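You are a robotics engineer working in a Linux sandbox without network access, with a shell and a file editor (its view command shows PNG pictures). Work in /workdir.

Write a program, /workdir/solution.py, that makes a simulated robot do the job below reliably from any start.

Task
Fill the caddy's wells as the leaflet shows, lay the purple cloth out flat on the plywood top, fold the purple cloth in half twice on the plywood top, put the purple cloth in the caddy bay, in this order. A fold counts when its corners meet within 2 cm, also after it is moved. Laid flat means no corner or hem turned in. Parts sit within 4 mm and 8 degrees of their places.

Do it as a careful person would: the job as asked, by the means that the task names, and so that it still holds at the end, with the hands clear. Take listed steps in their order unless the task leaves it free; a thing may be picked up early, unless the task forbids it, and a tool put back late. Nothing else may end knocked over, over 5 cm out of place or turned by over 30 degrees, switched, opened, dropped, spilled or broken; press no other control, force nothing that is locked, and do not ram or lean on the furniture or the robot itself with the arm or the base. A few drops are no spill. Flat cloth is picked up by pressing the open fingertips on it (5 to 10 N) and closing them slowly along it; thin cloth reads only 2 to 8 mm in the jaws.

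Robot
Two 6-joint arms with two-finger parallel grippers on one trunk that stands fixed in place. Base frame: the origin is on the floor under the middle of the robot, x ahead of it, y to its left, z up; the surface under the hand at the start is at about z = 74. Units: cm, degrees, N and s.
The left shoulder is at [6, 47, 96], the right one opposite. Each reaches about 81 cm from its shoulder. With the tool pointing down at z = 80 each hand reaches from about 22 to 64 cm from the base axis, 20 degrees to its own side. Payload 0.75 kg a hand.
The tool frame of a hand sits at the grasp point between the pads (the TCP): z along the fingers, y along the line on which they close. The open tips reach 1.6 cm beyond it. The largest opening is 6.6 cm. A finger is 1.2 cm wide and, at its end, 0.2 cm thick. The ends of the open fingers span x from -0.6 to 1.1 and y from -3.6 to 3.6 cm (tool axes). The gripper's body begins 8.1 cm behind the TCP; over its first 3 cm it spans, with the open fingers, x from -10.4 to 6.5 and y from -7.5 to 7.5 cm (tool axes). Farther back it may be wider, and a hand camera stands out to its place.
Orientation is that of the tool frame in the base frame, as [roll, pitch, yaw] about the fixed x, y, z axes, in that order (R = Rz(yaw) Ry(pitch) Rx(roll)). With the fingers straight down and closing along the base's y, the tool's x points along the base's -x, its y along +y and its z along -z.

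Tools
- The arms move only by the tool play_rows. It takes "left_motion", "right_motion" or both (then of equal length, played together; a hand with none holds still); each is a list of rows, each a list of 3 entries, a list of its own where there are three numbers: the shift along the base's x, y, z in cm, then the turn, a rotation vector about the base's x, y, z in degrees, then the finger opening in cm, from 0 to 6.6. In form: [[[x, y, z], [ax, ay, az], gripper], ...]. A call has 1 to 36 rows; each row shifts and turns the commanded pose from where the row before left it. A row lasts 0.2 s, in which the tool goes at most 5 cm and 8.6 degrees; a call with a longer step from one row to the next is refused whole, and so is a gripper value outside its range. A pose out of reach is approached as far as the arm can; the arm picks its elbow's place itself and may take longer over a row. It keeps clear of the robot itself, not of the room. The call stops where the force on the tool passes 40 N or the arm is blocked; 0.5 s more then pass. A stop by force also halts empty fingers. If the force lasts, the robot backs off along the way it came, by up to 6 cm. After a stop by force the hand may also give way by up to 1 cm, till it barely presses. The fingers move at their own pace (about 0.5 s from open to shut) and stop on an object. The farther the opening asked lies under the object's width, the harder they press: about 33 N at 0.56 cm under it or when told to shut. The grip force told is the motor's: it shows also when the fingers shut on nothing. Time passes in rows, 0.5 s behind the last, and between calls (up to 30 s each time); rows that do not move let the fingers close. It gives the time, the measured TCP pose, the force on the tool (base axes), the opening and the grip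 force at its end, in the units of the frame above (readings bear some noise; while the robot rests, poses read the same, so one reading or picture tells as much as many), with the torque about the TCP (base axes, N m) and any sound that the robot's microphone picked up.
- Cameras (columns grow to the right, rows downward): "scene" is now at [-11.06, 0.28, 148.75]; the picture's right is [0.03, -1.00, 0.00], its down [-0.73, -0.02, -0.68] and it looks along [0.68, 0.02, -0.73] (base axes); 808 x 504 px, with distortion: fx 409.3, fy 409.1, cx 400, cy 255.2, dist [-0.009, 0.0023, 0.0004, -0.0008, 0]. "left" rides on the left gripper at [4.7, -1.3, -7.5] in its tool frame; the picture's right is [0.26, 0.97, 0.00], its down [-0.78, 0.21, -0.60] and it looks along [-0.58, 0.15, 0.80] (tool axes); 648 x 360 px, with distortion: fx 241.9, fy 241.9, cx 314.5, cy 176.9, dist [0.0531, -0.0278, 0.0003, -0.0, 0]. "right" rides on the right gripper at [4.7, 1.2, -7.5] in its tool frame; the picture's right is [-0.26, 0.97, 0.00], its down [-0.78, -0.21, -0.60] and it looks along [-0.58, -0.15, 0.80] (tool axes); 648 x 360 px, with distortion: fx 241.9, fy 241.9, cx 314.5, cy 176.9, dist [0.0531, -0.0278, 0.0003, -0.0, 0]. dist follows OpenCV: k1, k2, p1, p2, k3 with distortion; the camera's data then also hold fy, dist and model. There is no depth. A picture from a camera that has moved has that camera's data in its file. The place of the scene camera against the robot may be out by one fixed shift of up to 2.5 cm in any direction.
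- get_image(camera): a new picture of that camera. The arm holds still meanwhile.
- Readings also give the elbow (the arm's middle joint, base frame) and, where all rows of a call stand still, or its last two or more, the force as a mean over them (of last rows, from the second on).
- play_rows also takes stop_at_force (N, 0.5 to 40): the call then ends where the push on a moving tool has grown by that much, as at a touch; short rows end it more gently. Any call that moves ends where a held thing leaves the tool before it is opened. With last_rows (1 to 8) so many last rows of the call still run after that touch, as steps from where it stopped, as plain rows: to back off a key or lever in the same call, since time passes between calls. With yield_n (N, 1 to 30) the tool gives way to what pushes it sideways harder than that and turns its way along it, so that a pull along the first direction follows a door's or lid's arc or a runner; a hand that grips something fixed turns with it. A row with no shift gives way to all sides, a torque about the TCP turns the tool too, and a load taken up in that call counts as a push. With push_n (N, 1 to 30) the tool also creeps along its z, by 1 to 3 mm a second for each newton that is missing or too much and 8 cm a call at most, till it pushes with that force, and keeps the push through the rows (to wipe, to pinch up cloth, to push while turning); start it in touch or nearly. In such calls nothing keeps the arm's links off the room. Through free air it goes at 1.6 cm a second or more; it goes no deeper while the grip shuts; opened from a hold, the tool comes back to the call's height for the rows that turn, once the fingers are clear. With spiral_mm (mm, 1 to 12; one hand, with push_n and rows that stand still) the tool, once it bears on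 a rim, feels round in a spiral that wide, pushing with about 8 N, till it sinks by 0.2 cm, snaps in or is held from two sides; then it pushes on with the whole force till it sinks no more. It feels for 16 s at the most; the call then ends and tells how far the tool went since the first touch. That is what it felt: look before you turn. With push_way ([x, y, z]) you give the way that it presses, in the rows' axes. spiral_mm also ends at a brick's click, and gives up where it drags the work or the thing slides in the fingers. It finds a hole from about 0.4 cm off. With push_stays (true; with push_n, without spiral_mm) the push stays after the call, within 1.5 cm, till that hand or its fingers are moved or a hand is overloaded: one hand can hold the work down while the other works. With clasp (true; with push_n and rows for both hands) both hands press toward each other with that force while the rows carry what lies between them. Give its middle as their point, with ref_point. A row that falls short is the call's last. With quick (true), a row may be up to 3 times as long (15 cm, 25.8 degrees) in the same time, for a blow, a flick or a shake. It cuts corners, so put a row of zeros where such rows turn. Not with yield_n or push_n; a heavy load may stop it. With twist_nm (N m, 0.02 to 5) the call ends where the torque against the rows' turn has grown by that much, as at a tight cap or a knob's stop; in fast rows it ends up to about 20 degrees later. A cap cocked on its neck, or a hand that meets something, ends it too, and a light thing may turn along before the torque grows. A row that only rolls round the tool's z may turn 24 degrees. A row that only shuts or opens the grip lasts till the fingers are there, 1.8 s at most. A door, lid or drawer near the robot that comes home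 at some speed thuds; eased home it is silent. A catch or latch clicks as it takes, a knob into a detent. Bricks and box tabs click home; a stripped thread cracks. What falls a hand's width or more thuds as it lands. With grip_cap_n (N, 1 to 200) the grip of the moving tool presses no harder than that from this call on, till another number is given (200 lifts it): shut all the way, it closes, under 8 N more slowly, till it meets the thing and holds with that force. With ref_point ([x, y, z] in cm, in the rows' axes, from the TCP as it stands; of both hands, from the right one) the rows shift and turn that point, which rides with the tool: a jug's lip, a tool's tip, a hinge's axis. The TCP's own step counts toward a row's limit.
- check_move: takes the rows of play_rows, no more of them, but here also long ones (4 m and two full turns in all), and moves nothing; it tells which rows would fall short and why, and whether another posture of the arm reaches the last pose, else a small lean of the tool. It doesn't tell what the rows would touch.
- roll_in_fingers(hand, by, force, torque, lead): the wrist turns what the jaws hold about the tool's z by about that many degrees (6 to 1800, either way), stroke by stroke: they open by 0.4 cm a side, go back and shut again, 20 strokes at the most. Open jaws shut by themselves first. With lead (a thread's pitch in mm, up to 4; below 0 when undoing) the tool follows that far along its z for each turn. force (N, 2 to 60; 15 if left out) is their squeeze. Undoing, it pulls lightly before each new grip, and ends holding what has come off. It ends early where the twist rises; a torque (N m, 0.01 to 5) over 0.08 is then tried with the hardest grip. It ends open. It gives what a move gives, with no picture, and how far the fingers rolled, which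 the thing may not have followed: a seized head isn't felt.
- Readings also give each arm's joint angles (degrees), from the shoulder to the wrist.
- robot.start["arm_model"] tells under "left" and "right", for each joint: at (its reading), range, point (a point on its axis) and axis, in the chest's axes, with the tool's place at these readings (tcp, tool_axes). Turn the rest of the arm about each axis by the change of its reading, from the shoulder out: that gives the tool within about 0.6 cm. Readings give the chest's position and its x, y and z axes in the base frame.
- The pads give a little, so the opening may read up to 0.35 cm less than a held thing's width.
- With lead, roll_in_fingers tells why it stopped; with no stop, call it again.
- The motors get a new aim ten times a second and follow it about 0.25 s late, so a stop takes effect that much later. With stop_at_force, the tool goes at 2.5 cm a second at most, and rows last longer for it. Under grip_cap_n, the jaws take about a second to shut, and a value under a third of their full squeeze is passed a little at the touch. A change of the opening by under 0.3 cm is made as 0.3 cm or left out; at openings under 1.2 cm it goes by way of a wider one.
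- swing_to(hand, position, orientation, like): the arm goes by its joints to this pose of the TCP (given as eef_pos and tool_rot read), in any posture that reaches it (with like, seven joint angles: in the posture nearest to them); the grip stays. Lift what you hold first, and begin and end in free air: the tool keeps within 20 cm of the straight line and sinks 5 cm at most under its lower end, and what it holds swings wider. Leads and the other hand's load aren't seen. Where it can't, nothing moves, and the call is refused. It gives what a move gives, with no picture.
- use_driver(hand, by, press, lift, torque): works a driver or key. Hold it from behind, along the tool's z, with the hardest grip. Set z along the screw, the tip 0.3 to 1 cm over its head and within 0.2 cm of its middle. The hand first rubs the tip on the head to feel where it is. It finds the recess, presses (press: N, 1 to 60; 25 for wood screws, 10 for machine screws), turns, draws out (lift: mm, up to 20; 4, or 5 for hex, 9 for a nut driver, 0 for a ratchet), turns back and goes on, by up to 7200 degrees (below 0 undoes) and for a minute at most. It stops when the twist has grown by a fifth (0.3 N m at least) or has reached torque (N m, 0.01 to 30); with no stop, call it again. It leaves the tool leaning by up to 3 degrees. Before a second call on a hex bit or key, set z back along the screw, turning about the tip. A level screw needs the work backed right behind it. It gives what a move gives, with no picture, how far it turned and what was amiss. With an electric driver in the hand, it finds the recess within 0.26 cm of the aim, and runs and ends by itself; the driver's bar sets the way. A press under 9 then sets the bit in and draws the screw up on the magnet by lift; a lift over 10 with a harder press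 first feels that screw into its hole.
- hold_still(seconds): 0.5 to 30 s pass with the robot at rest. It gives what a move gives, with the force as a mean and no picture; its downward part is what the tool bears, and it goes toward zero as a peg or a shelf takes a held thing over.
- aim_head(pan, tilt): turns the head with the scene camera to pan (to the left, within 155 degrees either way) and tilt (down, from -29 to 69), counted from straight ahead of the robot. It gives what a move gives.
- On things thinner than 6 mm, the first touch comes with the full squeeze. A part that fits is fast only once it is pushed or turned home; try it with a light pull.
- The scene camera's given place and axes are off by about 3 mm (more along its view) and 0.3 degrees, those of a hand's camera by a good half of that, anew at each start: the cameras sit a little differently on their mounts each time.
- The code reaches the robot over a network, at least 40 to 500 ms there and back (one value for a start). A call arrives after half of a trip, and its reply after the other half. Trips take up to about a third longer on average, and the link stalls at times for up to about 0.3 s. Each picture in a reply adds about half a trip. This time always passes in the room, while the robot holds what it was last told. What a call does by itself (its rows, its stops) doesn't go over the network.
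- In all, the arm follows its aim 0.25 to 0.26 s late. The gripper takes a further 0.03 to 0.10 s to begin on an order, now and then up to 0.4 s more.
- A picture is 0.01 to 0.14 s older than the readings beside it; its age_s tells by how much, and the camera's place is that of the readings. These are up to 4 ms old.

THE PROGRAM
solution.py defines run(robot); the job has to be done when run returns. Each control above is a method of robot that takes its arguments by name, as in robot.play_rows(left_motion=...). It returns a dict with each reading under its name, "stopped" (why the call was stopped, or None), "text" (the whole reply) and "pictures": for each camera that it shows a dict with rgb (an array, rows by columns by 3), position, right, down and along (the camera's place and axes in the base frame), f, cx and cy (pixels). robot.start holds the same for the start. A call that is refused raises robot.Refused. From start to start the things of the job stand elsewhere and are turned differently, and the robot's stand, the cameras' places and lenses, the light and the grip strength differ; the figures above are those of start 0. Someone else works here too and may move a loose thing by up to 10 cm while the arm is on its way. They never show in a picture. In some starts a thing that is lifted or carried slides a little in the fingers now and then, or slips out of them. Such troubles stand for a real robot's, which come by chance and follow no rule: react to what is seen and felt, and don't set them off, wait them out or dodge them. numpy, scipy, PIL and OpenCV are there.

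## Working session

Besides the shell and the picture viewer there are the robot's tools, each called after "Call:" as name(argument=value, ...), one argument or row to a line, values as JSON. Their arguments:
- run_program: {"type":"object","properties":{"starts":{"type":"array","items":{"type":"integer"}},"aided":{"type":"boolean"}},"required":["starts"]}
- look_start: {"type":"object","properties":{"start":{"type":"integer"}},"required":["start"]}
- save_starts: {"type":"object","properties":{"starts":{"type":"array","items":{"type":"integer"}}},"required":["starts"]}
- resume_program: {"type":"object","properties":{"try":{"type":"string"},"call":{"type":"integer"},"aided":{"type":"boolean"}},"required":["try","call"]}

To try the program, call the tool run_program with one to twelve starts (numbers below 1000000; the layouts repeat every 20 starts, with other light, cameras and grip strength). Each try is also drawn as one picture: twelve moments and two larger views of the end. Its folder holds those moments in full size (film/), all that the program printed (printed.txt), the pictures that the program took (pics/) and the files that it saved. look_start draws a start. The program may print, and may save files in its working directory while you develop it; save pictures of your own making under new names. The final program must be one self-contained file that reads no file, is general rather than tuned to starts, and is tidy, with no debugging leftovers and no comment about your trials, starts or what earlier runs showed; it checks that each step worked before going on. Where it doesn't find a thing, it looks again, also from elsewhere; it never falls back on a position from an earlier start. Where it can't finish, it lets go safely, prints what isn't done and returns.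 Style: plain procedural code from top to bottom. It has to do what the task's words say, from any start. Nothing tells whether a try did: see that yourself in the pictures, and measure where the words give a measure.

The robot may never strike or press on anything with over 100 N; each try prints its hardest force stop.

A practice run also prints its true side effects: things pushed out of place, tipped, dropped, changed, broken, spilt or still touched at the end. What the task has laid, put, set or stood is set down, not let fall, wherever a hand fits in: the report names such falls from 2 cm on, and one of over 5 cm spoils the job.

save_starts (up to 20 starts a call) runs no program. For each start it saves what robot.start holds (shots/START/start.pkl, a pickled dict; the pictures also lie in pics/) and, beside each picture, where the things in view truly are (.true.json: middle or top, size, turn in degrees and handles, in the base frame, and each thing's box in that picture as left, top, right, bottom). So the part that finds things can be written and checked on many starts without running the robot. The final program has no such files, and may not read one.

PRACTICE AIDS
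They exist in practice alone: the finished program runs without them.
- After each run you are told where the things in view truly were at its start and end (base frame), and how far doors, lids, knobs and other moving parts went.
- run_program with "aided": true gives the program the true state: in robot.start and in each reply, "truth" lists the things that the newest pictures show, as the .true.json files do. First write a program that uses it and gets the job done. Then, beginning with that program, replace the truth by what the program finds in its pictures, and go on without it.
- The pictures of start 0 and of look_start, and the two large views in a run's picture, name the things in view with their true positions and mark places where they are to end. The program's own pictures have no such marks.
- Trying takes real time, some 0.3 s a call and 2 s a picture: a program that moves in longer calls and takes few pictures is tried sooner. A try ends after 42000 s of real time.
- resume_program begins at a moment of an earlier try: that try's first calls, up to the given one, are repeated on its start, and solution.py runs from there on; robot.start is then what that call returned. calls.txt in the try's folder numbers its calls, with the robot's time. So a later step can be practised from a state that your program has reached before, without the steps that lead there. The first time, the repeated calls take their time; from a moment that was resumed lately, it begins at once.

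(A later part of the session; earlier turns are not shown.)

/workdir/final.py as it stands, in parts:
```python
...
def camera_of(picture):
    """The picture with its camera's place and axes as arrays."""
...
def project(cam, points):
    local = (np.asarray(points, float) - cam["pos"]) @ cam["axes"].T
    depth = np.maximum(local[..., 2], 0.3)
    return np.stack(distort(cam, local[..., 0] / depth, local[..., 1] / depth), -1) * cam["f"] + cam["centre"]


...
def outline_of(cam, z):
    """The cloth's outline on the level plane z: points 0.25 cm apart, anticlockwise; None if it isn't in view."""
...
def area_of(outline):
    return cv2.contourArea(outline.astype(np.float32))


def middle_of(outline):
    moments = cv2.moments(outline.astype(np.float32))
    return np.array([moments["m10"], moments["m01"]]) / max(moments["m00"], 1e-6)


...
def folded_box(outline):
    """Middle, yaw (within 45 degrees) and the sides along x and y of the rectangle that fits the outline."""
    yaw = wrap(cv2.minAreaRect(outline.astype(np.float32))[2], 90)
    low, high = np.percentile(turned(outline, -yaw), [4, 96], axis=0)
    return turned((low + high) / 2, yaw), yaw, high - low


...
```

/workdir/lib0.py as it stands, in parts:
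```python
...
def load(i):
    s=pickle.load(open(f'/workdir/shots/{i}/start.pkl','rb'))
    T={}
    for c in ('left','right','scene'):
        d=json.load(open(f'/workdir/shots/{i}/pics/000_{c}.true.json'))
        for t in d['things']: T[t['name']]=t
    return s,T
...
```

Call:
run_program(
  starts=[252,253,254,255,256,257,258,259,260,261,262,263],
  aided=false,
)

```text
start 252: the program ran to its end; ended at 1008 s after 479 calls; force stops 1, the hardest at 40 N; side effects: none; picture: runs/071_start252/film.png
truly, at the start (base frame, cm): wax tin middle [32.9, -47.6, 76.4], turned -18.0 degrees; pocket lube can middle [62.8, -32.0, 79.6], turned -22.0 degrees; tyre sealant bottle middle [39.6, -37.3, 78.6], turned 20.0 degrees; chrome polish bottle middle [47.2, -54.3, 78.9], turned -101.0 degrees; visor spray bottle middle [53.8, -36.8, 79.0], turned 116.0 degrees; touch-up paint bottle middle [52.0, -30.3, 77.4], turned 163.0 degrees; spare bulb case middle [53.5, -50.6, 76.9], turned 64.0 degrees; purple cloth middle [46.9, 21.9, 76.5], its own corners [[42.8, 20.6, 74.1], [48.3, 16.3, 74.1], [42.2, 22.2, 74.1], [49.3, 33.0, 74.1]], 21% lying open; plywood top top [61.0, -5.0, 74.0], turned -90.0 degrees; caddy bay top [39.6, -15.0, 74.4], turned -90.0 degrees; care kit caddy middle [46.0, -15.0, 75.5], turned -90.0 degrees
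truly, at the end (base frame, cm): wax tin middle [58.8, -8.6, 76.8], turned -29.0 degrees; pocket lube can middle [59.2, -15.8, 80.0], turned -6.0 degrees; tyre sealant bottle middle [59.1, -22.2, 79.0], turned 90.0 degrees; chrome polish bottle middle [52.5, -8.3, 79.3], turned -90.0 degrees; visor spray bottle middle [52.8, -14.1, 79.4], turned 42.0 degrees; touch-up paint bottle middle [52.7, -18.7, 77.8], turned -138.0 degrees; spare bulb case middle [52.8, -23.1, 77.3], turned 91.0 degrees; purple cloth middle [39.6, -15.3, 74.8], its own corners [[32.8, -8.0, 74.8], [32.9, -8.2, 74.5], [33.0, -8.3, 75.9], [33.0, -7.8, 74.8]], 26% lying open; plywood top top [61.0, -5.0, 74.0], turned -90.0 degrees; caddy bay top [39.6, -15.0, 74.4], turned -90.0 degrees
Done.

start 253: the program ran to its end; ended at 1908 s after 898 calls; force stops 0; side effects: none; picture: runs/071_start253/film.png
truly, at the start (base frame, cm): wax tin middle [55.2, -46.1, 76.4], turned 157.0 degrees; pocket lube can middle [58.0, -32.4, 79.6], turned -39.0 degrees; tyre sealant bottle middle [46.1, -50.7, 78.6], turned -141.0 degrees; chrome polish bottle middle [45.6, -37.2, 78.9], turned 173.0 degrees; visor spray bottle middle [37.9, -30.5, 79.0], turned 116.0 degrees; touch-up paint bottle middle [40.0, -50.5, 77.4], turned -121.0 degrees; spare bulb case middle [34.8, -41.4, 76.9], turned -62.0 degrees; purple cloth middle [53.1, 22.3, 76.1], its own corners [[47.9, 19.9, 74.1], [54.4, 11.6, 74.1], [47.4, 22.5, 77.8], [58.9, 34.5, 74.2]], 22% lying open; plywood top top [61.0, -5.0, 74.0], turned -90.0 degrees; caddy bay top [39.6, -15.0, 74.4], turned -90.0 degrees; care kit caddy middle [46.0, -15.0, 75.5], turned -90.0 degrees
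truly, at the end (base frame, cm): wax tin middle [58.9, -8.6, 76.8], turned -136.0 degrees; pocket lube can middle [59.2, -15.9, 80.0], turned -25.0 degrees; tyre sealant bottle middle [59.2, -22.3, 79.0], turned -90.0 degrees; chrome polish bottle middle [52.6, -8.2, 79.3], turned 90.0 degrees; visor spray bottle middle [52.7, -14.2, 79.4], turned 176.0 degrees; touch-up paint bottle middle [52.8, -18.8, 77.8], turned -46.0 degrees; spare bulb case middle [52.7, -23.2, 77.3], turned -90.0 degrees; purple cloth middle [39.4, -15.3, 74.8], its own corners [[32.8, -8.3, 75.5], [33.0, -8.2, 74.5], [33.5, -7.6, 74.7], [32.7, -7.9, 74.7]], 27% lying open; plywood top top [61.0, -5.0, 74.0], turned -90.0 degrees; caddy bay top [39.6, -15.0, 74.4], turned -90.0 degrees
Done.

start 254: the program ran to its end; ended at 831 s after 393 calls; force stops 1, the hardest at 40 N; side effects: none; picture: runs/071_start254/film.png
truly, at the start (base frame, cm): wax tin middle [38.1, -29.2, 76.4], turned -86.0 degrees; pocket lube can middle [67.7, -15.8, 79.6], turned -152.0 degrees; tyre sealant bottle middle [35.8, -20.9, 78.6], turned -5.0 degrees; chrome polish bottle middle [47.1, -25.3, 78.9], turned -21.0 degrees; visor spray bottle middle [43.5, -41.8, 79.0], turned 27.0 degrees; touch-up paint bottle middle [53.7, -27.8, 77.4], turned 153.0 degrees; spare bulb case middle [62.6, -31.8, 76.9], turned 59.0 degrees; purple cloth middle [48.6, 28.3, 75.6], its own corners [[44.6, 28.3, 74.1], [47.7, 19.1, 74.1], [42.1, 28.6, 74.1], [57.6, 41.9, 74.4]], 26% lying open; plywood top top [61.0, 5.0, 74.0], turned -90.0 degrees; caddy bay top [39.6, -5.0, 74.4], turned -90.0 degrees; care kit caddy middle [46.0, -5.0, 75.5], turned -90.0 degrees
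truly, at the end (base frame, cm): wax tin middle [58.9, 1.3, 76.8], turned -175.0 degrees; pocket lube can middle [59.1, -5.8, 80.0], turned -137.0 degrees; tyre sealant bottle middle [59.1, -12.3, 79.0], turned 0.0 degrees; chrome polish bottle middle [52.5, 1.7, 79.3], turned -90.0 degrees; visor spray bottle middle [52.8, -4.3, 79.4], turned 42.0 degrees; touch-up paint bottle middle [52.8, -8.8, 77.8], turned -162.0 degrees; spare bulb case middle [52.7, -13.1, 77.3], turned 90.0 degrees; purple cloth middle [39.5, -4.7, 74.8], its own corners [[32.8, 2.9, 75.2], [32.7, 1.8, 75.3], [33.3, 2.7, 74.5], [33.0, 2.6, 75.0]], 26% lying open; plywood top top [61.0, 5.0, 74.0], turned -90.0 degrees; caddy bay top [39.6, -5.0, 74.4], turned -90.0 degrees
Done.

start 255: the program ran to its end; ended at 1109 s after 552 calls; force stops 0; side effects: none; picture: runs/071_start255/film.png
truly, at the start (base frame, cm): wax tin middle [23.5, -53.4, 76.4], turned 83.0 degrees; pocket lube can middle [28.8, -39.9, 79.6], turned -173.0 degrees; tyre sealant bottle middle [49.7, -50.3, 78.6], turned 140.0 degrees; chrome polish bottle middle [44.2, -39.8, 78.9], turned -99.0 degrees; visor spray bottle middle [51.2, -35.8, 79.0], turned 10.0 degrees; touch-up paint bottle middle [27.0, -30.3, 77.4], turned -88.0 degrees; spare bulb case middle [55.4, -43.7, 76.9], turned -121.0 degrees; purple cloth middle [36.0, 13.9, 76.1], its own corners [[31.0, 13.5, 74.1], [34.5, 4.4, 74.1], [29.8, 14.0, 76.4], [45.8, 21.8, 74.1]], 19% lying open; plywood top top [51.0, -5.0, 74.0], turned -90.0 degrees; caddy bay top [29.6, -15.0, 74.4], turned -90.0 degrees; care kit caddy middle [36.0, -15.0, 75.5], turned -90.0 degrees; leaflet middle [71.9, -16.2, 87.3], turned -87.0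 degrees
truly, at the end (base frame, cm): wax tin middle [48.9, -8.6, 76.8], turned -126.0 degrees; pocket lube can middle [49.2, -15.8, 80.0], turned -160.0 degrees; tyre sealant bottle middle [49.3, -22.2, 79.0], turned -90.0 degrees; chrome polish bottle middle [42.5, -8.1, 79.3], turned -90.0 degrees; visor spray bottle middle [42.9, -14.1, 79.4], turned -65.0 degrees; touch-up paint bottle middle [42.8, -18.7, 77.8], turned -44.0 degrees; spare bulb case middle [42.9, -23.0, 77.3], turned -90.0 degrees; purple cloth middle [29.5, -15.1, 74.7], its own corners [[23.1, -8.3, 75.1], [23.1, -7.4, 74.8], [22.9, -7.6, 74.7], [23.1, -7.6, 74.5]], 26% lying open; plywood top top [51.0, -5.0, 74.0], turned -90.0 degrees; caddy bay top [29.6, -15.0, 74.4], turned -90.0 degrees
Done.

start 256: the program ran to its end; ended at 867 s after 444 calls; force stops 0; side effects: none; picture: runs/071_start256/film.png
truly, at the start (base frame, cm): wax tin middle [28.7, -21.1, 76.4], turned 107.0 degrees; pocket lube can middle [51.3, -24.0, 79.6], turned -177.0 degrees; tyre sealant bottle middle [51.9, -35.5, 78.6], turned -85.0 degrees; chrome polish bottle middle [66.4, -29.6, 78.9], turned 19.0 degrees; visor spray bottle middle [39.4, -26.8, 79.0], turned 172.0 degrees; touch-up paint bottle middle [61.7, -23.7, 77.4], turned -70.0 degrees; spare bulb case middle [39.8, -35.7, 76.9], turned 91.0 degrees; purple cloth middle [48.1, 30.4, 75.6], its own corners [[44.8, 30.8, 74.1], [45.9, 19.6, 74.1], [41.3, 26.2, 74.6], [58.2, 41.1, 74.1]], 26% lying open; plywood top top [56.0, 5.0, 74.0], turned -90.0 degrees; caddy bay top [34.6, -5.0, 74.4], turned -90.0 degrees; care kit caddy middle [41.0, -5.0, 75.5], turned -90.0 degrees
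truly, at the end (base frame, cm): wax tin middle [53.9, 1.3, 76.8], turned 61.0 degrees; pocket lube can middle [54.2, -5.8, 80.0], turned -163.0 degrees; tyre sealant bottle middle [54.1, -12.4, 79.0], turned 0.0 degrees; chrome polish bottle middle [47.6, 1.8, 79.3], turned 91.0 degrees; visor spray bottle middle [47.9, -4.2, 79.4], turned -129.0 degrees; touch-up paint bottle middle [47.8, -9.0, 77.8], turned -25.0 degrees; spare bulb case middle [47.8, -13.1, 77.3], turned 90.0 degrees; purple cloth middle [34.2, -5.2, 74.8], its own corners [[27.5, 1.6, 75.2], [27.7, 2.2, 74.7], [28.0, 1.9, 74.7], [28.0, 2.3, 74.5]], 26% lying open; plywood top top [56.0, 5.0, 74.0], turned -90.0 degrees; caddy bay top [34.6, -5.0, 74.4], turned -90.0 degrees
Done.

start 257: the program ran to its end; ended at 926 s after 419 calls; force stops 0; side effects: none; picture: runs/071_start257/film.png
truly, at the start (base frame, cm): wax tin middle [42.2, -42.9, 76.4], turned -150.0 degrees; pocket lube can middle [56.7, -42.7, 79.6], turned -146.0 degrees; tyre sealant bottle middle [36.6, -27.1, 78.6], turned -162.0 degrees; chrome polish bottle middle [76.3, -35.7, 78.9], turned -2.0 degrees; visor spray bottle middle [59.5, -27.8, 79.0], turned 173.0 degrees; touch-up paint bottle middle [48.5, -23.7, 77.4], turned 178.0 degrees; spare bulb case middle [65.2, -35.0, 76.9], turned 164.0 degrees; purple cloth middle [47.9, 20.8, 76.0], its own corners [[43.1, 20.3, 74.1], [46.3, 9.6, 74.3], [41.8, 19.6, 77.4], [55.8, 31.4, 74.3]], 22% lying open; plywood top top [66.0, 0.0, 74.0], turned -90.0 degrees; caddy bay top [44.6, -10.0, 74.4], turned -90.0 degrees
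truly, at the end (base frame, cm): wax tin middle [63.8, -3.6, 76.8], turned 1.0 degrees; pocket lube can middle [64.3, -10.7, 80.0], turned -101.0 degrees; tyre sealant bottle middle [64.1, -17.3, 79.0], turned -90.0 degrees; chrome polish bottle middle [57.5, -3.1, 79.3], turned 91.0 degrees; visor spray bottle middle [57.7, -9.3, 79.4], turned -142.0 degrees; touch-up paint bottle middle [57.8, -13.8, 77.8], turned -152.0 degrees; spare bulb case middle [57.7, -18.2, 77.3], turned 90.0 degrees; purple cloth middle [44.3, -10.0, 74.8], its own corners [[37.6, -3.2, 75.9], [37.7, -2.8, 74.5], [37.7, -3.1, 74.9], [37.6, -2.6, 75.0]], 27% lying open; plywood top top [66.0, 0.0, 74.0], turned -90.0 degrees; caddy bay top [44.6, -10.0, 74.4], turned -90.0 degrees
Done.

start 258: the program ran to its end; ended at 998 s after 467 calls; force stops 0; side effects: none; picture: runs/071_start258/film.png
truly, at the start (base frame, cm): wax tin middle [36.2, -29.8, 76.4], turned 157.0 degrees; pocket lube can middle [59.9, -31.0, 79.6], turned 56.0 degrees; tyre sealant bottle middle [30.2, -38.7, 78.6], turned -171.0 degrees; chrome polish bottle middle [46.1, -25.4, 78.9], turned 155.0 degrees; visor spray bottle middle [40.3, -46.6, 79.0], turned 10.0 degrees; touch-up paint bottle middle [51.7, -42.7, 77.4], turned -109.0 degrees; spare bulb case middle [26.8, -28.5, 76.9], turned -141.0 degrees; purple cloth middle [43.3, 26.2, 76.3], its own corners [[39.0, 26.8, 74.1], [43.6, 17.8, 74.1], [36.3, 22.4, 78.3], [51.3, 37.2, 74.1]], 22% lying open; plywood top top [56.0, 0.0, 74.0], turned -90.0 degrees; caddy bay top [34.6, -10.0, 74.4], turned -90.0 degrees; care kit caddy middle [41.0, -10.0, 75.5], turned -90.0 degrees; leaflet middle [76.1, -17.8, 87.3],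 turned -88.0 degrees
truly, at the end (base frame, cm): wax tin middle [53.9, -3.4, 76.8], turned -143.0 degrees; pocket lube can middle [54.2, -10.7, 80.0], turned 69.0 degrees; tyre sealant bottle middle [54.3, -17.2, 79.0], turned -90.0 degrees; chrome polish bottle middle [47.7, -3.1, 79.3], turned 90.0 degrees; visor spray bottle middle [47.9, -9.0, 79.4], turned -50.0 degrees; touch-up paint bottle middle [47.8, -13.7, 77.8], turned -34.0 degrees; spare bulb case middle [47.9, -18.1, 77.3], turned -89.0 degrees; purple cloth middle [34.7, -9.8, 74.8], its own corners [[27.9, -3.2, 75.5], [27.7, -2.6, 74.5], [28.8, -2.1, 75.0], [27.7, -3.3, 74.8]], 25% lying open; plywood top top [56.0, 0.0, 74.0], turned -90.0 degrees; caddy bay top [34.7, -9.9, 74.4], turned -90.0 degrees
Done.

start 259: the program ran to its end; ended at 1114 s after 588 calls; force stops 0; side effects: none; picture: runs/071_start259/film.png
truly, at the start (base frame, cm): wax tin middle [40.8, -35.6, 76.4], turned 159.0 degrees; pocket lube can middle [64.7, -28.5, 79.6], turned -28.0 degrees; tyre sealant bottle middle [56.4, -22.0, 78.6], turned 84.0 degrees; chrome polish bottle middle [51.8, -33.2, 78.9], turned 70.0 degrees; visor spray bottle middle [39.7, -26.7, 79.0], turned 175.0 degrees; touch-up paint bottle middle [66.3, -18.8, 77.4], turned -43.0 degrees; spare bulb case middle [61.7, -40.8, 76.9], turned 148.0 degrees; purple cloth middle [51.8, 28.7, 76.2], its own corners [[47.2, 27.0, 74.1], [53.7, 18.8, 74.1], [46.0, 26.1, 78.3], [56.6, 40.1, 74.1]], 19% lying open; plywood top top [61.0, 5.0, 74.0], turned -90.0 degrees; caddy bay top [39.6, -5.0, 74.4], turned -90.0 degrees; care kit caddy middle [46.0, -5.0, 75.5], turned -90.0 degrees
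truly, at the end (base frame, cm): wax tin middle [58.8, 1.4, 76.8], turned 102.0 degrees; pocket lube can middle [59.2, -5.8, 80.0], turned -10.0 degrees; tyre sealant bottle middle [59.4, -12.3, 79.0], turned -180.0 degrees; chrome polish bottle middle [52.6, 1.9, 79.3], turned 90.0 degrees; visor spray bottle middle [52.7, -4.2, 79.4], turned 176.0 degrees; touch-up paint bottle middle [52.8, -8.9, 77.8], turned 3.0 degrees; spare bulb case middle [52.9, -13.1, 77.3], turned 90.0 degrees; purple cloth middle [39.4, -4.9, 74.9], its own corners [[32.1, 1.8, 75.5], [32.8, 1.8, 74.5], [32.6, 1.6, 74.6], [32.5, 2.1, 74.5]], 27% lying open; plywood top top [61.0, 5.0, 74.0], turned -90.0 degrees; caddy bay top [39.6, -5.0, 74.4], turned -90.0 degrees
Done.

start 260: the program ran to its end; ended at 849 s after 443 calls; force stops 0; side effects: none; picture: runs/071_start260/film.png
truly, at the start (base frame, cm): wax tin middle [55.3, -43.1, 76.4], turned 98.0 degrees; pocket lube can middle [37.5, -25.8, 79.6], turned -174.0 degrees; tyre sealant bottle middle [45.8, -27.6, 78.6], turned 15.0 degrees; chrome polish bottle middle [60.4, -29.5, 78.9], turned -147.0 degrees; visor spray bottle middle [39.7, -39.2, 79.0], turned 44.0 degrees; touch-up paint bottle middle [24.1, -35.3, 77.4], turned 37.0 degrees; spare bulb case middle [54.1, -33.9, 76.9], turned -157.0 degrees; purple cloth middle [45.9, 27.6, 75.6], its own corners [[41.9, 27.5, 74.1], [43.1, 16.3, 74.1], [39.7, 25.5, 74.1], [56.3, 39.9, 74.6]], 29% lying open; plywood top top [56.0, 0.0, 74.0], turned -90.0 degrees; caddy bay top [34.6, -10.0, 74.4], turned -90.0 degrees; care kit caddy middle [41.0, -10.0, 75.5], turned -90.0 degrees
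truly, at the end (base frame, cm): wax tin middle [53.8, -3.5, 76.8], turned 143.0 degrees; pocket lube can middle [54.3, -10.7, 80.0], turned -178.0 degrees; tyre sealant bottle middle [54.3, -17.2, 79.0], turned 88.0 degrees; chrome polish bottle middle [47.6, -3.3, 79.3], turned -90.0 degrees; visor spray bottle middle [47.8, -9.0, 79.4], turned -32.0 degrees; touch-up paint bottle middle [47.8, -13.9, 77.8], turned 112.0 degrees; spare bulb case middle [47.8, -18.1, 77.3], turned -90.0 degrees; purple cloth middle [34.3, -10.3, 74.8], its own corners [[28.1, -2.9, 74.5], [27.2, -4.2, 75.3], [27.6, -3.4, 75.8], [27.7, -2.9, 75.3]], 27% lying open; plywood top top [56.0, 0.0, 74.0], turned -90.0 degrees; caddy bay top [34.6, -10.0, 74.4], turned -90.0 degrees
Done.

start 261: the program ran to its end; ended at 1099 s after 532 calls; force stops 0; side effects: none; picture: runs/071_start261/film.png
truly, at the start (base frame, cm): wax tin middle [49.7, -29.5, 76.4], turned -86.0 degrees; pocket lube can middle [69.6, -33.7, 79.6], turned -148.0 degrees; tyre sealant bottle middle [36.4, -26.4, 78.6], turned -109.0 degrees; chrome polish bottle middle [53.6, -41.4, 78.9], turned -84.0 degrees; visor spray bottle middle [41.5, -46.8, 79.0], turned -127.0 degrees; touch-up paint bottle middle [40.9, -34.1, 77.4], turned -115.0 degrees; spare bulb case middle [65.3, -26.2, 76.9], turned -170.0 degrees; purple cloth middle [45.6, 29.3, 76.3], its own corners [[40.9, 27.5, 74.1], [48.2, 20.4, 74.1], [40.1, 25.0, 78.2], [50.5, 41.7, 74.3]], 21% lying open; plywood top top [66.0, 0.0, 74.0], turned -90.0 degrees; caddy bay top [44.6, -10.0, 74.4], turned -90.0 degrees; care kit caddy middle [51.0, -10.0, 75.5], turned -90.0 degrees
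truly, at the end (base frame, cm): wax tin middle [64.1, -3.4, 76.8], turned -3.0 degrees; pocket lube can middle [64.6, -10.6, 80.0], turned -136.0 degrees; tyre sealant bottle middle [64.5, -17.2, 79.0], turned -90.0 degrees; chrome polish bottle middle [57.9, -3.0, 79.3], turned -90.0 degrees; visor spray bottle middle [57.9, -9.1, 79.4], turned -19.0 degrees; touch-up paint bottle middle [58.1, -13.8, 77.8], turned -71.0 degrees; spare bulb case middle [57.9, -18.1, 77.3], turned -90.0 degrees; purple cloth middle [44.8, -10.1, 74.8], its own corners [[38.2, -3.4, 75.7], [37.9, -3.1, 74.5], [38.0, -3.1, 74.7], [38.2, -2.9, 74.9]], 26% lying open; plywood top top [66.0, 0.0, 74.0], turned -90.0 degrees; caddy bay top [44.8, -9.9, 74.4], turned -90.0 degrees
Done.

start 262: the program ran to its end; ended at 960 s after 436 calls; force stops 0; side effects: none; picture: runs/071_start262/film.png
truly, at the start (base frame, cm): wax tin middle [60.1, -22.1, 76.4], turned 41.0 degrees; pocket lube can middle [63.3, -10.5, 79.6], turned -146.0 degrees; tyre sealant bottle middle [37.9, -22.1, 78.6], turned 34.0 degrees; chrome polish bottle middle [51.4, -28.2, 78.9], turned 168.0 degrees; visor spray bottle middle [44.4, -35.3, 79.0], turned 24.0 degrees; touch-up paint bottle middle [33.4, -30.0, 77.4], turned -111.0 degrees; spare bulb case middle [28.4, -26.4, 76.9], turned 8.0 degrees; purple cloth middle [45.5, 37.0, 76.0], its own corners [[40.5, 36.5, 74.1], [46.9, 29.7, 74.1], [47.5, 31.3, 77.4], [48.8, 49.8, 74.1]], 23% lying open; plywood top top [56.0, 10.0, 74.0], turned -90.0 degrees; caddy bay top [34.6, 0.0, 74.4], turned -90.0 degrees; care kit caddy middle [41.0, 0.0, 75.5], turned -90.0 degrees
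truly, at the end (base frame, cm): wax tin middle [53.8, 6.5, 76.8], turned 116.0 degrees; pocket lube can middle [54.3, -0.8, 80.0], turned -128.0 degrees; tyre sealant bottle middle [54.2, -7.1, 79.0], turned -1.0 degrees; chrome polish bottle middle [47.7, 6.8, 79.3], turned -90.0 degrees; visor spray bottle middle [47.8, 0.8, 79.4], turned 38.0 degrees; touch-up paint bottle middle [47.8, -3.8, 77.8], turned -81.0 degrees; spare bulb case middle [47.8, -8.1, 77.3], turned -90.0 degrees; purple cloth middle [34.4, 0.0, 74.8], its own corners [[27.6, 6.8, 75.2], [27.8, 6.9, 74.5], [27.6, 6.8, 74.6], [27.4, 7.3, 74.5]], 27% lying open; plywood top top [56.0, 10.0, 74.0], turned -90.0 degrees; caddy bay top [34.6, 0.0, 74.4], turned -90.0 degrees
Done.

start 263: the program ran to its end; ended at 802 s after 410 calls; force stops 0; side effects: none; picture: runs/071_start263/film.png
truly, at the start (base frame, cm): wax tin middle [57.4, -27.3, 76.4], turned 2.0 degrees; pocket lube can middle [41.8, -40.7, 79.6], turned 141.0 degrees; tyre sealant bottle middle [28.7, -23.2, 78.6], turned -77.0 degrees; chrome polish bottle middle [49.5, -27.7, 78.9], turned -168.0 degrees; visor spray bottle middle [26.0, -30.8, 79.0], turned -125.0 degrees; touch-up paint bottle middle [44.4, -20.7, 77.4], turned -94.0 degrees; spare bulb case middle [27.0, -37.5, 76.9], turned 156.0 degrees; purple cloth middle [39.1, 26.7, 76.2], its own corners [[34.0, 25.9, 74.1], [38.4, 16.9, 74.1], [33.3, 25.3, 77.5], [47.1, 34.5, 74.1]], 20% lying open; plywood top top [51.0, 5.0, 74.0], turned -90.0 degrees; caddy bay top [29.6, -5.0, 74.4], turned -90.0 degrees; care kit caddy middle [36.0, -5.0, 75.5], turned -90.0 degrees; leaflet middle [70.7, 2.0, 87.3], turned -83.0 degrees
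truly, at the end (base frame, cm): wax tin middle [48.7, 1.4, 76.8], turned -58.0 degrees; pocket lube can middle [49.2, -5.8, 80.0], turned 169.0 degrees; tyre sealant bottle middle [49.1, -12.2, 79.0], turned -1.0 degrees; chrome polish bottle middle [42.5, 1.8, 79.3], turned -90.0 degrees; visor spray bottle middle [42.8, -4.1, 79.4], turned 160.0 degrees; touch-up paint bottle middle [42.8, -8.8, 77.8], turned -49.0 degrees; spare bulb case middle [42.8, -13.2, 77.3], turned 90.0 degrees; purple cloth middle [29.0, -5.6, 74.8], its own corners [[22.5, 2.3, 74.5], [22.8, 1.4, 74.6], [23.1, 1.5, 74.5], [22.5, 2.1, 75.1]], 27% lying open; plywood top top [51.0, 5.0, 74.0], turned -90.0 degrees; caddy bay top [29.5, -5.0, 74.4], turned -90.0 degrees
Done.
```

```bash
cd /workdir && cmp solution.py tmp/final_v26.py && ls runs/071_start252 runs/071_start252/film | head -40; ls runs/071_start252/pics | wc -l; ls runs/071_start252/pics | tail -8; tail -5 runs/071_start252/calls.txt | cut -c1-200
cat > t150.py <<'E'
import numpy as np, itertools
# true end states of batch 071, copied from the reply: bay, parts (x, y, z, turn), corners
D={
252:((39.6,-15.0),[(58.8,-8.6,76.8,-29),(59.2,-15.8,80.0,-6),(59.1,-22.2,79.0,90),(52.5,-8.3,79.3,-90),(52.8,-14.1,79.4,42),(52.7,-18.7,77.8,-138),(52.8,-23.1,77.3,91)],[[32.8,-8.0,74.8],[32.9,-8.2,74.5],[33.0,-8.3,75.9],[33.0,-7.8,74.8]],(39.6,-15.3)),
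253:((39.6,-15.0),[(58.9,-8.6,76.8,0),(59.2,-15.9,80.0,0),(59.2,-22.3,79.0,-90),(52.6,-8.2,79.3,90),(52.7,-14.2,79.4,0),(52.8,-18.8,77.8,0),(52.7,-23.2,77.3,-90)],[[32.8,-8.3,75.5],[33.0,-8.2,74.5],[33.5,-7.6,74.7],[32.7,-7.9,74.7]],(39.4,-15.3)),
254:((39.6,-5.0),[(58.9,1.3,76.8,0),(59.1,-5.8,80.0,0),(59.1,-12.3,79.0,0),(52.5,1.7,79.3,-90),(52.8,-4.3,79.4,0),(52.8,-8.8,77.8,0),(52.7,-13.1,77.3,90)],[[32.8,2.9,75.2],[32.7,1.8,75.3],[33.3,2.7,74.5],[33.0,2.6,75.0]],(39.5,-4.7)),
255:((29.6,-15.0),[(48.9,-8.6,76.8,0),(49.2,-15.8,80.0,0),(49.3,-22.2,79.0,-90),(42.5,-8.1,79.3,-90),(42.9,-14.1,79.4,0),(42.8,-18.7,77.8,0),(42.9,-23.0,77.3,-90)],[[23.1,-8.3,75.1],[23.1,-7.4,74.8],[22.9,-7.6,74.7],[23.1,-7.6,74.5]],(29.5,-15.1)),
256:((34.6,-5.0),[(53.9,1.3,76.8,0),(54.2,-5.8,80.0,0),(54.1,-12.4,79.0,0),(47.6,1.8,79.3,91),(47.9,-4.2,79.4,0),(47.8,-9.0,77.8,0),(47.8,-13.1,77.3,90)],[[27.5,1.6,75.2],[27.7,2.2,74.7],[28.0,1.9,74.7],[28.0,2.3,74.5]],(34.2,-5.2)),
257:((44.6,-10.0),[(63.8,-3.6,76.8,0),(64.3,-10.7,80.0,0),(64.1,-17.3,79.0,-90),(57.5,-3.1,79.3,91),(57.7,-9.3,79.4,0),(57.8,-13.8,77.8,0),(57.7,-18.2,77.3,90)],[[37.6,-3.2,75.9],[37.7,-2.8,74.5],[37.7,-3.1,74.9],[37.6,-2.6,75.0]],(44.3,-10.0)),
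258:((34.7,-9.9),[(53.9,-3.4,76.8,0),(54.2,-10.7,80.0,0),(54.3,-17.2,79.0,-90),(47.7,-3.1,79.3,90),(47.9,-9.0,79.4,0),(47.8,-13.7,77.8,0),(47.9,-18.1,77.3,-89)],[[27.9,-3.2,75.5],[27.7,-2.6,74.5],[28.8,-2.1,75.0],[27.7,-3.3,74.8]],(34.7,-9.8)),
259:((39.6,-5.0),[(58.8,1.4,76.8,0),(59.2,-5.8,80.0,0),(59.4,-12.3,79.0,-180),(52.6,1.9,79.3,90),(52.7,-4.2,79.4,0),(52.8,-8.9,77.8,0),(52.9,-13.1,77.3,90)],[[32.1,1.8,75.5],[32.8,1.8,74.5],[32.6,1.6,74.6],[32.5,2.1,74.5]],(39.4,-4.9)),
260:((34.6,-10.0),[(53.8,-3.5,76.8,0),(54.3,-10.7,80.0,0),(54.3,-17.2,79.0,88),(47.6,-3.3,79.3,-90),(47.8,-9.0,79.4,0),(47.8,-13.9,77.8,0),(47.8,-18.1,77.3,-90)],[[28.1,-2.9,74.5],[27.2,-4.2,75.3],[27.6,-3.4,75.8],[27.7,-2.9,75.3]],(34.3,-10.3)),
261:((44.8,-9.9),[(64.1,-3.4,76.8,0),(64.6,-10.6,80.0,0),(64.5,-17.2,79.0,-90),(57.9,-3.0,79.3,-90),(57.9,-9.1,79.4,0),(58.1,-13.8,77.8,0),(57.9,-18.1,77.3,-90)],[[38.2,-3.4,75.7],[37.9,-3.1,74.5],[38.0,-3.1,74.7],[38.2,-2.9,74.9]],(44.8,-10.1)),
262:((34.6,0.0),[(53.8,6.5,76.8,0),(54.3,-0.8,80.0,0),(54.2,-7.1,79.0,-1),(47.7,6.8,79.3,-90),(47.8,0.8,79.4,0),(47.8,-3.8,77.8,0),(47.8,-8.1,77.3,-90)],[[27.6,6.8,75.2],[27.8,6.9,74.5],[27.6,6.8,74.6],[27.4,7.3,74.5]],(34.4,0.0)),
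263:((29.5,-5.0),[(48.7,1.4,76.8,0),(49.2,-5.8,80.0,0),(49.1,-12.2,79.0,-1),(42.5,1.8,79.3,-90),(42.8,-4.1,79.4,0),(42.8,-8.8,77.8,0),(42.8,-13.2,77.3,90)],[[22.5,2.3,74.5],[22.8,1.4,74.6],[23.1,1.5,74.5],[22.5,2.1,75.1]],(29.0,-5.6))}
S=np.array([(12.8,6.4,76.8),(13.2,-.8,80),(13.2,-7.2,79),(6.6,6.8,79.3),(6.8,.8,79.4),(6.8,-3.8,77.8),(6.8,-8.1,77.3)])
for s,(b,P,C,m) in D.items():
    P=np.array(P);C=np.array(C);off=np.linalg.norm(P[:,:3]-S-[b[0]+6.4,b[1],0],axis=1)
    print(s,'parts off max %.2f'%off.max(),'turn off',np.abs((P[[2,3,6],3]+45)%90-45).max(),'corners 3D %.2f'%max(np.linalg.norm(a-c) for a,c in itertools.combinations(C,2)),'cloth off bay middle',(np.array(m)-b).round(1))
E
python3 t150.py
```

```text
runs/071_start252:
calls.txt
film
film.png
pics
printed.txt
solution.py

runs/071_start252/film:
00_0s.png
01_73s.png
02_127s.png
03_248s.png
04_338s.png
05_464s.png
06_527s.png
07_634s.png
08_712s.png
09_822s.png
10_910s.png
11_1008s.png
224
496_left.json
496_left.png
504_left.json
504_left.png
510_scene.json
510_scene.png
518_left.json
518_left.png
475 997.1 s play_rows
476 1001.2 s play_rows
477 1001.4 s get_image
478 1007.1 s play_rows
479 1008.3 s play_rows
252 parts off max 0.14 turn off 1.0 corners 3D 1.41 cloth off bay middle [ 0.  -0.3]
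253 parts off max 0.14 turn off 0.0 corners 3D 1.27 cloth off bay middle [-0.2 -0.3]
254 parts off max 0.14 turn off 0.0 corners 3D 1.35 cloth off bay middle [-0.1  0.3]
255 parts off max 0.14 turn off 0.0 corners 3D 0.95 cloth off bay middle [-0.1 -0.1]
256 parts off max 0.22 turn off 1.0 corners 3D 1.11 cloth off bay middle [-0.4 -0.2]
257 parts off max 0.14 turn off 1.0 corners 3D 1.46 cloth off bay middle [-0.3  0. ]
258 parts off max 0.10 turn off 1.0 corners 3D 1.64 cloth off bay middle [0.  0.1]
259 parts off max 0.22 turn off 0.0 corners 3D 1.22 cloth off bay middle [-0.2  0.1]
260 parts off max 0.20 turn off 2.0 corners 3D 1.77 cloth off bay middle [-0.3 -0.3]
261 parts off max 0.22 turn off 0.0 corners 3D 1.27 cloth off bay middle [ 0.  -0.2]
262 parts off max 0.10 turn off 1.0 corners 3D 0.88 cloth off bay middle [-0.2  0. ]
263 parts off max 0.14 turn off 1.0 corners 3D 1.04 cloth off bay middle [-0.5 -0.6]
```

View /workdir/runs/071_start260/film.png

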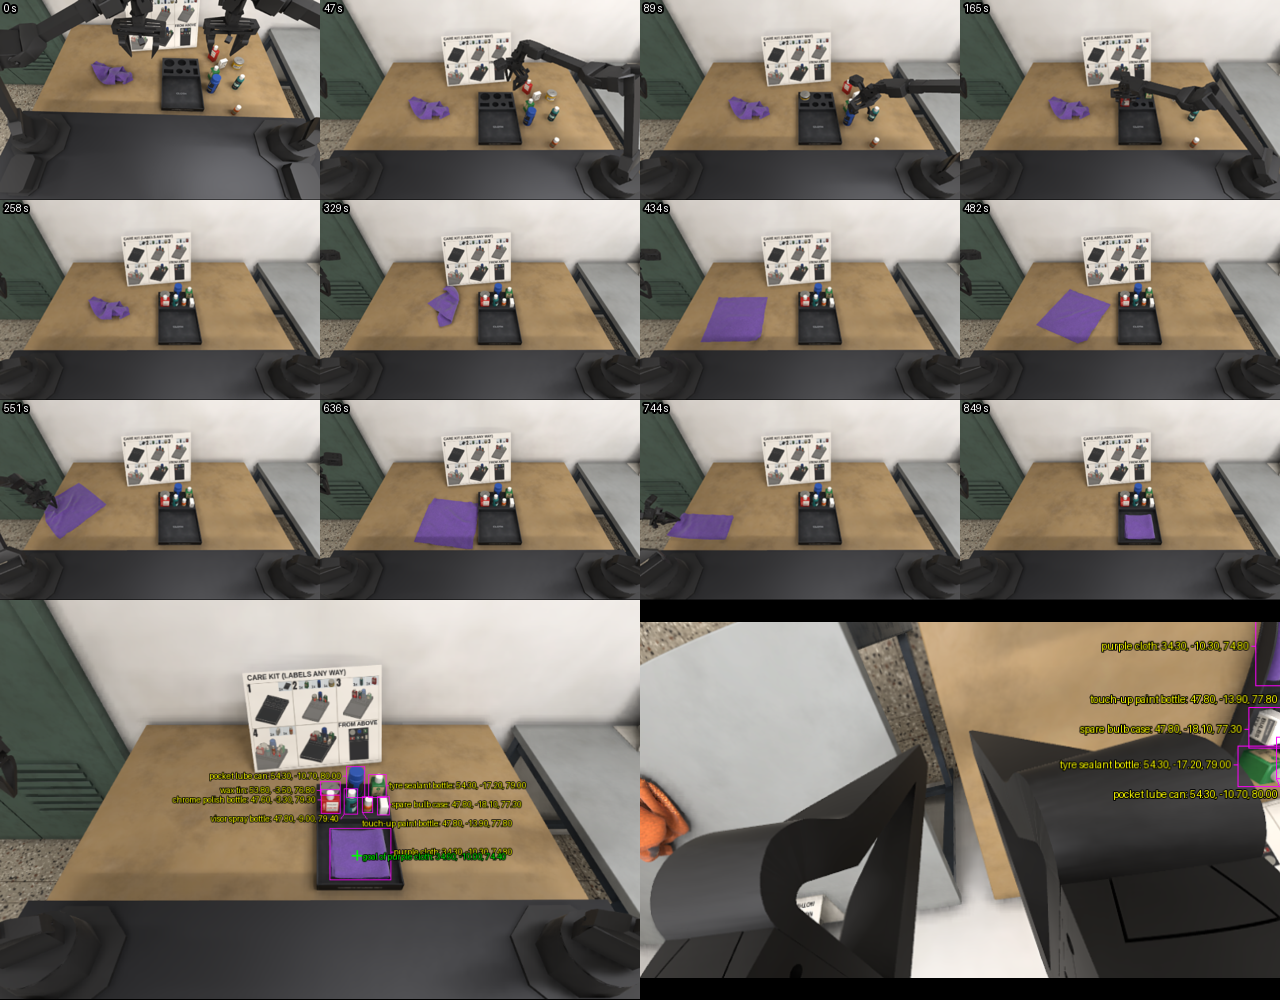

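```bash
cd /workdir && cat runs/071_start252/pics/510_scene.json | cut -c1-600; echo; sed -n '/^def camera_of/,/^def project/p' src/camera.py; cat > t151.py <<'E'
# top views of the cloth from the program's own head pictures: last flat one, after fold 1, in the bay
import glob,json,sys,numpy as np,cv2
import final as S
def cam_of(f):
    j=json.load(open(f[:-4]+'.json'));j['rgb']=cv2.imread(f)[:,:,::-1].copy();return S.camera_of(j)
def top(cam,c,half,n=300):
    g=np.linspace(half,-half,n);X,Y=np.meshgrid(c[0]+g,c[1]+g,indexing='ij')
    u=S.project(cam,np.c_[X.ravel(),Y.ravel(),np.full(X.size,74.2)]).reshape(n,n,2).astype(np.float32)
    im=cv2.remap(cam['rgb'],u[...,0],u[...,1],cv2.INTER_CUBIC)
    return np.clip(im*(170/np.percentile(im.mean(2),90)),0,255).astype(np.uint8)
tiles=[]
for d in sorted(glob.glob('runs/%s_start*'%sys.argv[1])):
    fs=sorted(glob.glob(d+'/pics/*_scene.png'),key=lambda f:int(f.split('/')[-1].split('_')[0]));seen=[]
    for f in fs[::-1]:
        cam=cam_of(f);o=S.outline_of(cam,74.2)
        if o is None: continue
        seen.append((f,cam,o,S.area_of(o)/900))
        if seen[-1][3]>0.85: break
    flat,strip=seen[-1],seen[-2]
    print(d[-3:],[(s[0].split('/')[-1][:3],round(s[3],2)) for s in seen[::-1]],'flat',S.folded_box(flat[2])[2].round(1),'strip',S.folded_box(strip[2])[2].round(1))
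    for s in (flat,strip):
        im=top(s[1],S.middle_of(s[2]),20);cv2.putText(im,d[-3:],(3,14),0,.5,(255,255,0),1);tiles.append(im)
cv2.imwrite('tmp/a.png',np.vstack([np.hstack(tiles[k:k+6]) for k in range(0,len(tiles),6)])[:,:,::-1])
E
timeout 400 python3 t151.py 071
```

```text
{"position": [-11.25, -0.0, 148.48], "right": [-0.0006, -1.0, 0.0], "down": [-0.7533, 0.0005, -0.6577], "along": [0.6577, -0.0004, -0.7533], "f": 402.6, "cx": 400.0, "cy": 255.2, "fy": 402.4, "dist": [-0.009, 0.0023, 0.0004, -0.0008, 0], "model": "radial", "age_s": 0.029}

def camera_of(picture):
    """The picture with its camera's place and axes as arrays."""
    axes = np.array([picture["right"], picture["down"], picture["along"]], float)
    u, _, vt = np.linalg.svd(axes)
    return {"rgb": picture["rgb"], "pos": np.array(picture["position"], float), "axes": u @ vt,
            "f": np.array([picture["f"], picture.get("fy", picture["f"])], float),
            "centre": np.array([picture["cx"], picture["cy"]], float),
            "dist": np.array(picture.get("dist", np.zeros(5)), float)}


def distort(cam, x, y):
    k1, k2, p1, p2, k3 = cam["dist"]
    r2 = np.minimum(x * x + y * y, 2.6)
    gain = 1 + r2 * (k1 + r2 * (k2 + r2 * k3))
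    return (x * gain + 2 * p1 * x * y + p2 * (r2 + 2 * x * x),
            y * gain + p1 * (r2 + 2 * y * y) + 2 * p2 * x * y)


def project(cam, points):
252 [('418', 1.0), ('444', 0.5), ('475', 0.25), ('510', 0.26)] flat [30.1 30.3] strip [15.3 30.4]
253 [('840', 0.99), ('866', 0.51), ('890', 0.25), ('925', 0.26)] flat [29.9 30.7] strip [15.6 30.7]
254 [('336', 1.01), ('364', 0.51), ('389', 0.23), ('424', 0.27)] flat [30.5 30.6] strip [15.3 30.6]
255 [('480', 0.99), ('505', 0.5), ('538', 0.26), ('579', 0.26)] flat [30.4 30. ] strip [15.3 30.2]
256 [('392', 1.01), ('416', 0.5), ('441', 0.23), ('474', 0.27)] flat [30.3 30.5] strip [15.1 30.6]
257 [('358', 1.0), ('382', 0.51), ('407', 0.24), ('447', 0.27)] flat [30.4 30.5] strip [15.5 30.5]
258 [('403', 0.99), ('427', 0.51), ('453', 0.23), ('496', 0.26)] flat [30.4 30.2] strip [15.3 30.5]
259 [('508', 1.0), ('534', 0.5), ('560', 0.23), ('571', 0.23), ('582', 0.23), ('617', 0.27)] flat [30.4 30.4] strip [15.3 30.5]
260 [('389', 0.99), ('413', 0.51), ('439', 0.23), ('472', 0.26)] flat [30.  30.3] strip [15.3 30.5]
261 [('477', 1.0), ('501', 0.5), ('526', 0.24), ('566', 0.26)] flat [30.3 30.5] strip [15.2 30.6]
262 [('379', 0.98), ('404', 0.5), ('429', 0.22), ('466', 0.26)] flat [29.6 30.4] strip [15.1 30.4]
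263 [('341', 1.01), ('366', 0.5), ('397', 0.22), ('440', 0.27)] flat [30.6 30.4] strip [15.3 30.4]
```

View /workdir/tmp/a.png

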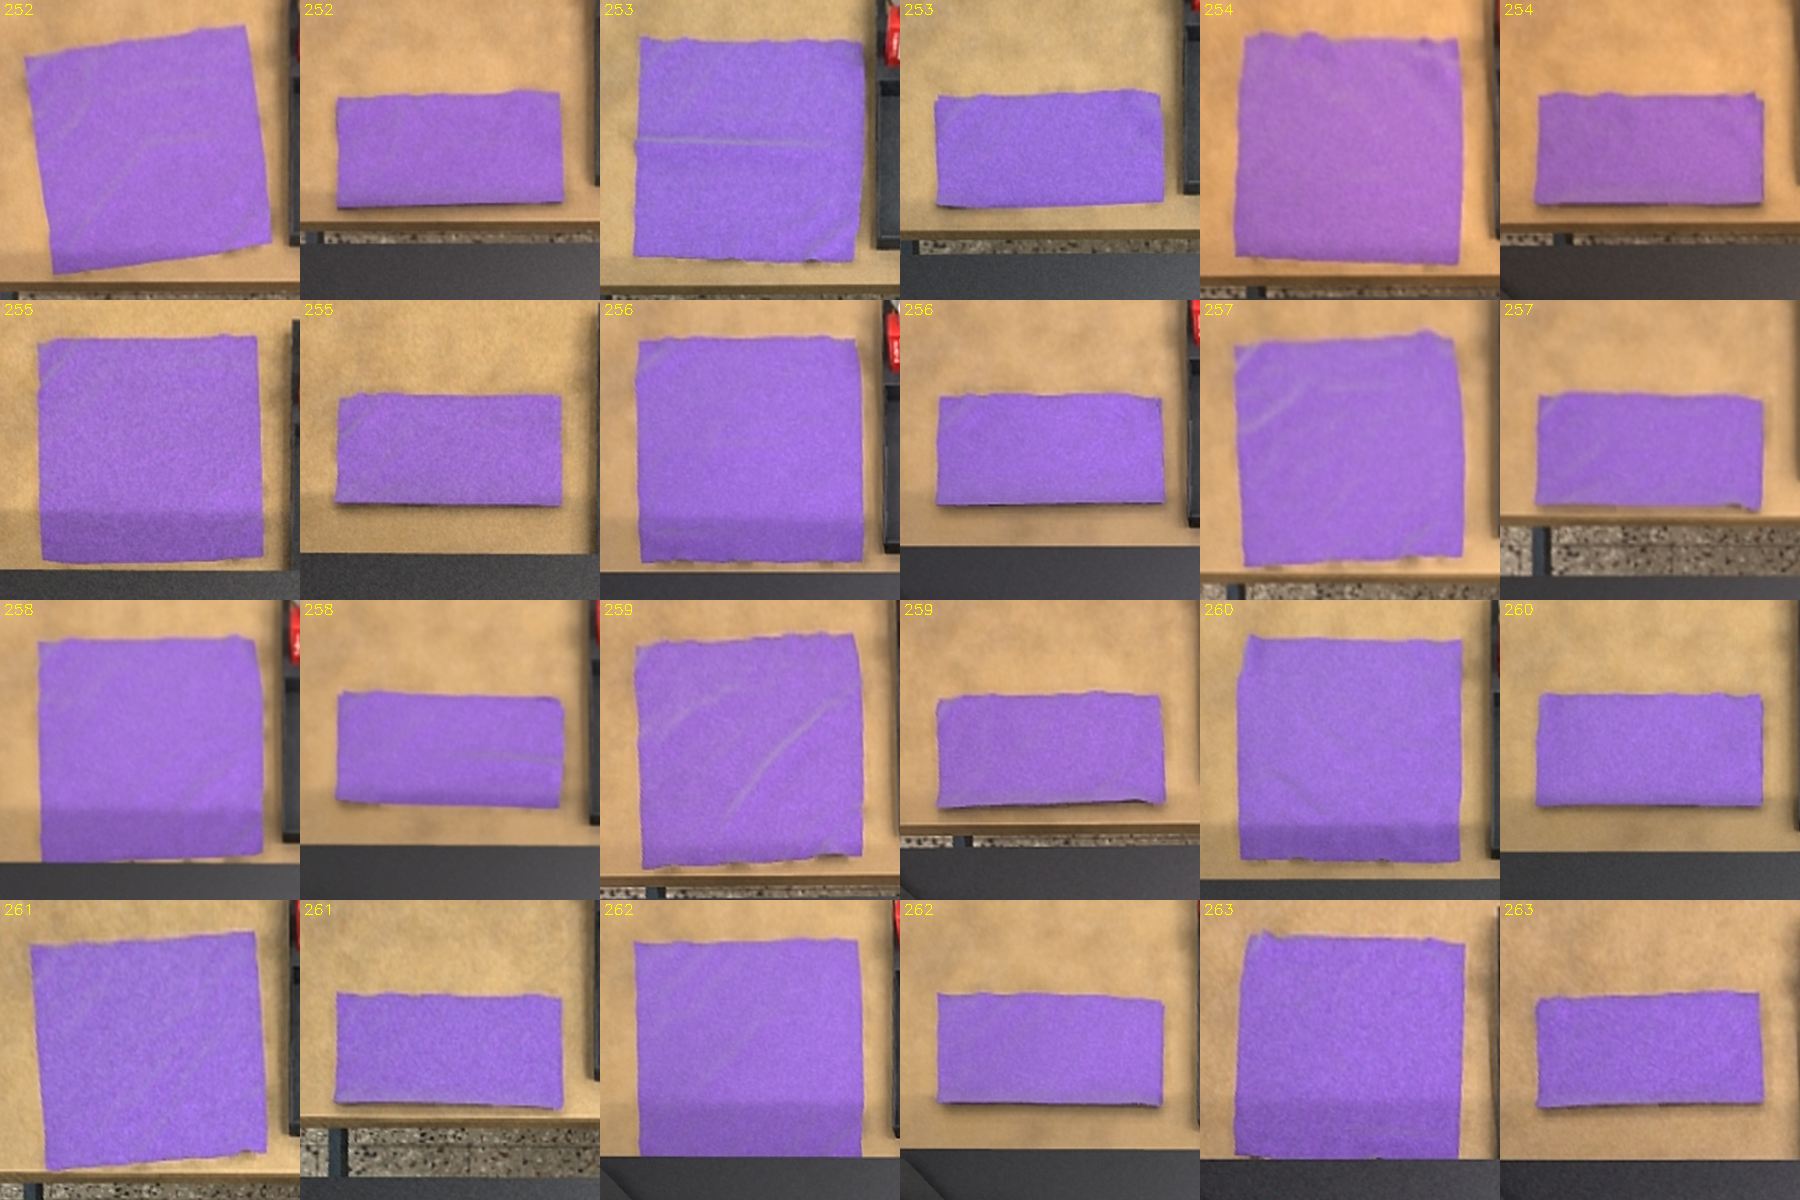

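```bash
cd /workdir && cat > t152.py <<'E'
# the packet on the top after fold 2 and in the bay, from the left hand's pictures
import glob,json,sys,numpy as np,cv2
import final as S
num=lambda f:int(f.split('/')[-1].split('_')[0])
def cam_of(f):
    j=json.load(open(f[:-4]+'.json'));j['rgb']=cv2.imread(f)[:,:,::-1].copy();return S.camera_of(j)
def top(cam,c,half,z,n=300):
    g=np.linspace(half,-half,n);X,Y=np.meshgrid(c[0]+g,c[1]+g,indexing='ij')
    u=S.project(cam,np.c_[X.ravel(),Y.ravel(),np.full(X.size,z)]).reshape(n,n,2).astype(np.float32)
    im=cv2.remap(cam['rgb'],u[...,0],u[...,1],cv2.INTER_CUBIC)
    return np.clip(im*(170/np.percentile(im.mean(2),90)),0,255).astype(np.uint8)
tiles=[]
for d in sorted(glob.glob('runs/%s_start*'%sys.argv[1])):
    sc=sorted(glob.glob(d+'/pics/*_scene.png'),key=num);le=sorted(glob.glob(d+'/pics/*_left.png'),key=num)
    after=[f for f in le if num(f)>num(sc[-2]) and json.load(open(f[:-4]+'.json'))['position'][2]>95]
    for f,z in ((after[0],74.3),(le[-1],74.8)):
        cam=cam_of(f);o=S.outline_of(cam,z);im=top(cam,S.middle_of(o),12,z)
        cv2.putText(im,d[-3:],(3,14),0,.5,(255,255,0),1);tiles.append(im);print(d[-3:],num(f),S.folded_box(o)[2].round(1),end=' | ')
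    print(open(d+'/printed.txt').read().strip())
cv2.imwrite('tmp/a.png',np.vstack([np.hstack(tiles[k:k+6]) for k in range(0,len(tiles),6)])[:,:,::-1])
E
timeout 400 python3 t152.py 071; head -5 runs/071_start252/calls.txt; for d in runs/071_start*; do echo $d $(grep -vcE "^[0-9]+ [0-9.]+ s [a-z_]+$" $d/calls.txt); grep -vE "^[0-9]+ [0-9.]+ s [a-z_]+$" $d/calls.txt | cut -c1-160 | head -8; done
```

```text
252 482 [15.8 15.7] | 252 518 [16.6 18.2] | Done.
253 898 [15.6 15.4] | 253 933 [15.9 16.3] | Done.
254 396 [15.8 15.6] | 254 432 [15.8 16.2] | Done.
255 543 [15.7 15.5] | 255 587 [15.  14.9] | Done.
256 446 [15.6 15.6] | 256 482 [15.2 15.4] | Done.
257 412 [15.9 15.6] | 257 455 [15.5 15.8] | Done.
258 461 [16.1 15.5] | 258 504 [15.6 15.7] | Done.
259 589 [15.4 15.4] | 259 625 [15.6 16. ] | Done.
260 444 [15.9 15.3] | 260 480 [15.6 15.8] | Done.
261 531 [16.1 15.7] | 261 574 [15.6 15.7] | Done.
262 437 [15.6 15.3] | 262 474 [15.8 16.2] | Done.
263 404 [15.7 16.1] | 263 447 [15.6 17.5] | Done.
1 3.2 s play_rows
2 4.4 s aim_head
3 4.6 s get_image
4 10.9 s play_rows
5 11.1 s get_image
runs/071_start252 0
runs/071_start253 0
runs/071_start254 0
runs/071_start255 0
runs/071_start256 0
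runs/071_start257 0
runs/071_start258 0
runs/071_start259 0
runs/071_start260 0
runs/071_start261 0
runs/071_start262 0
runs/071_start263 0
```

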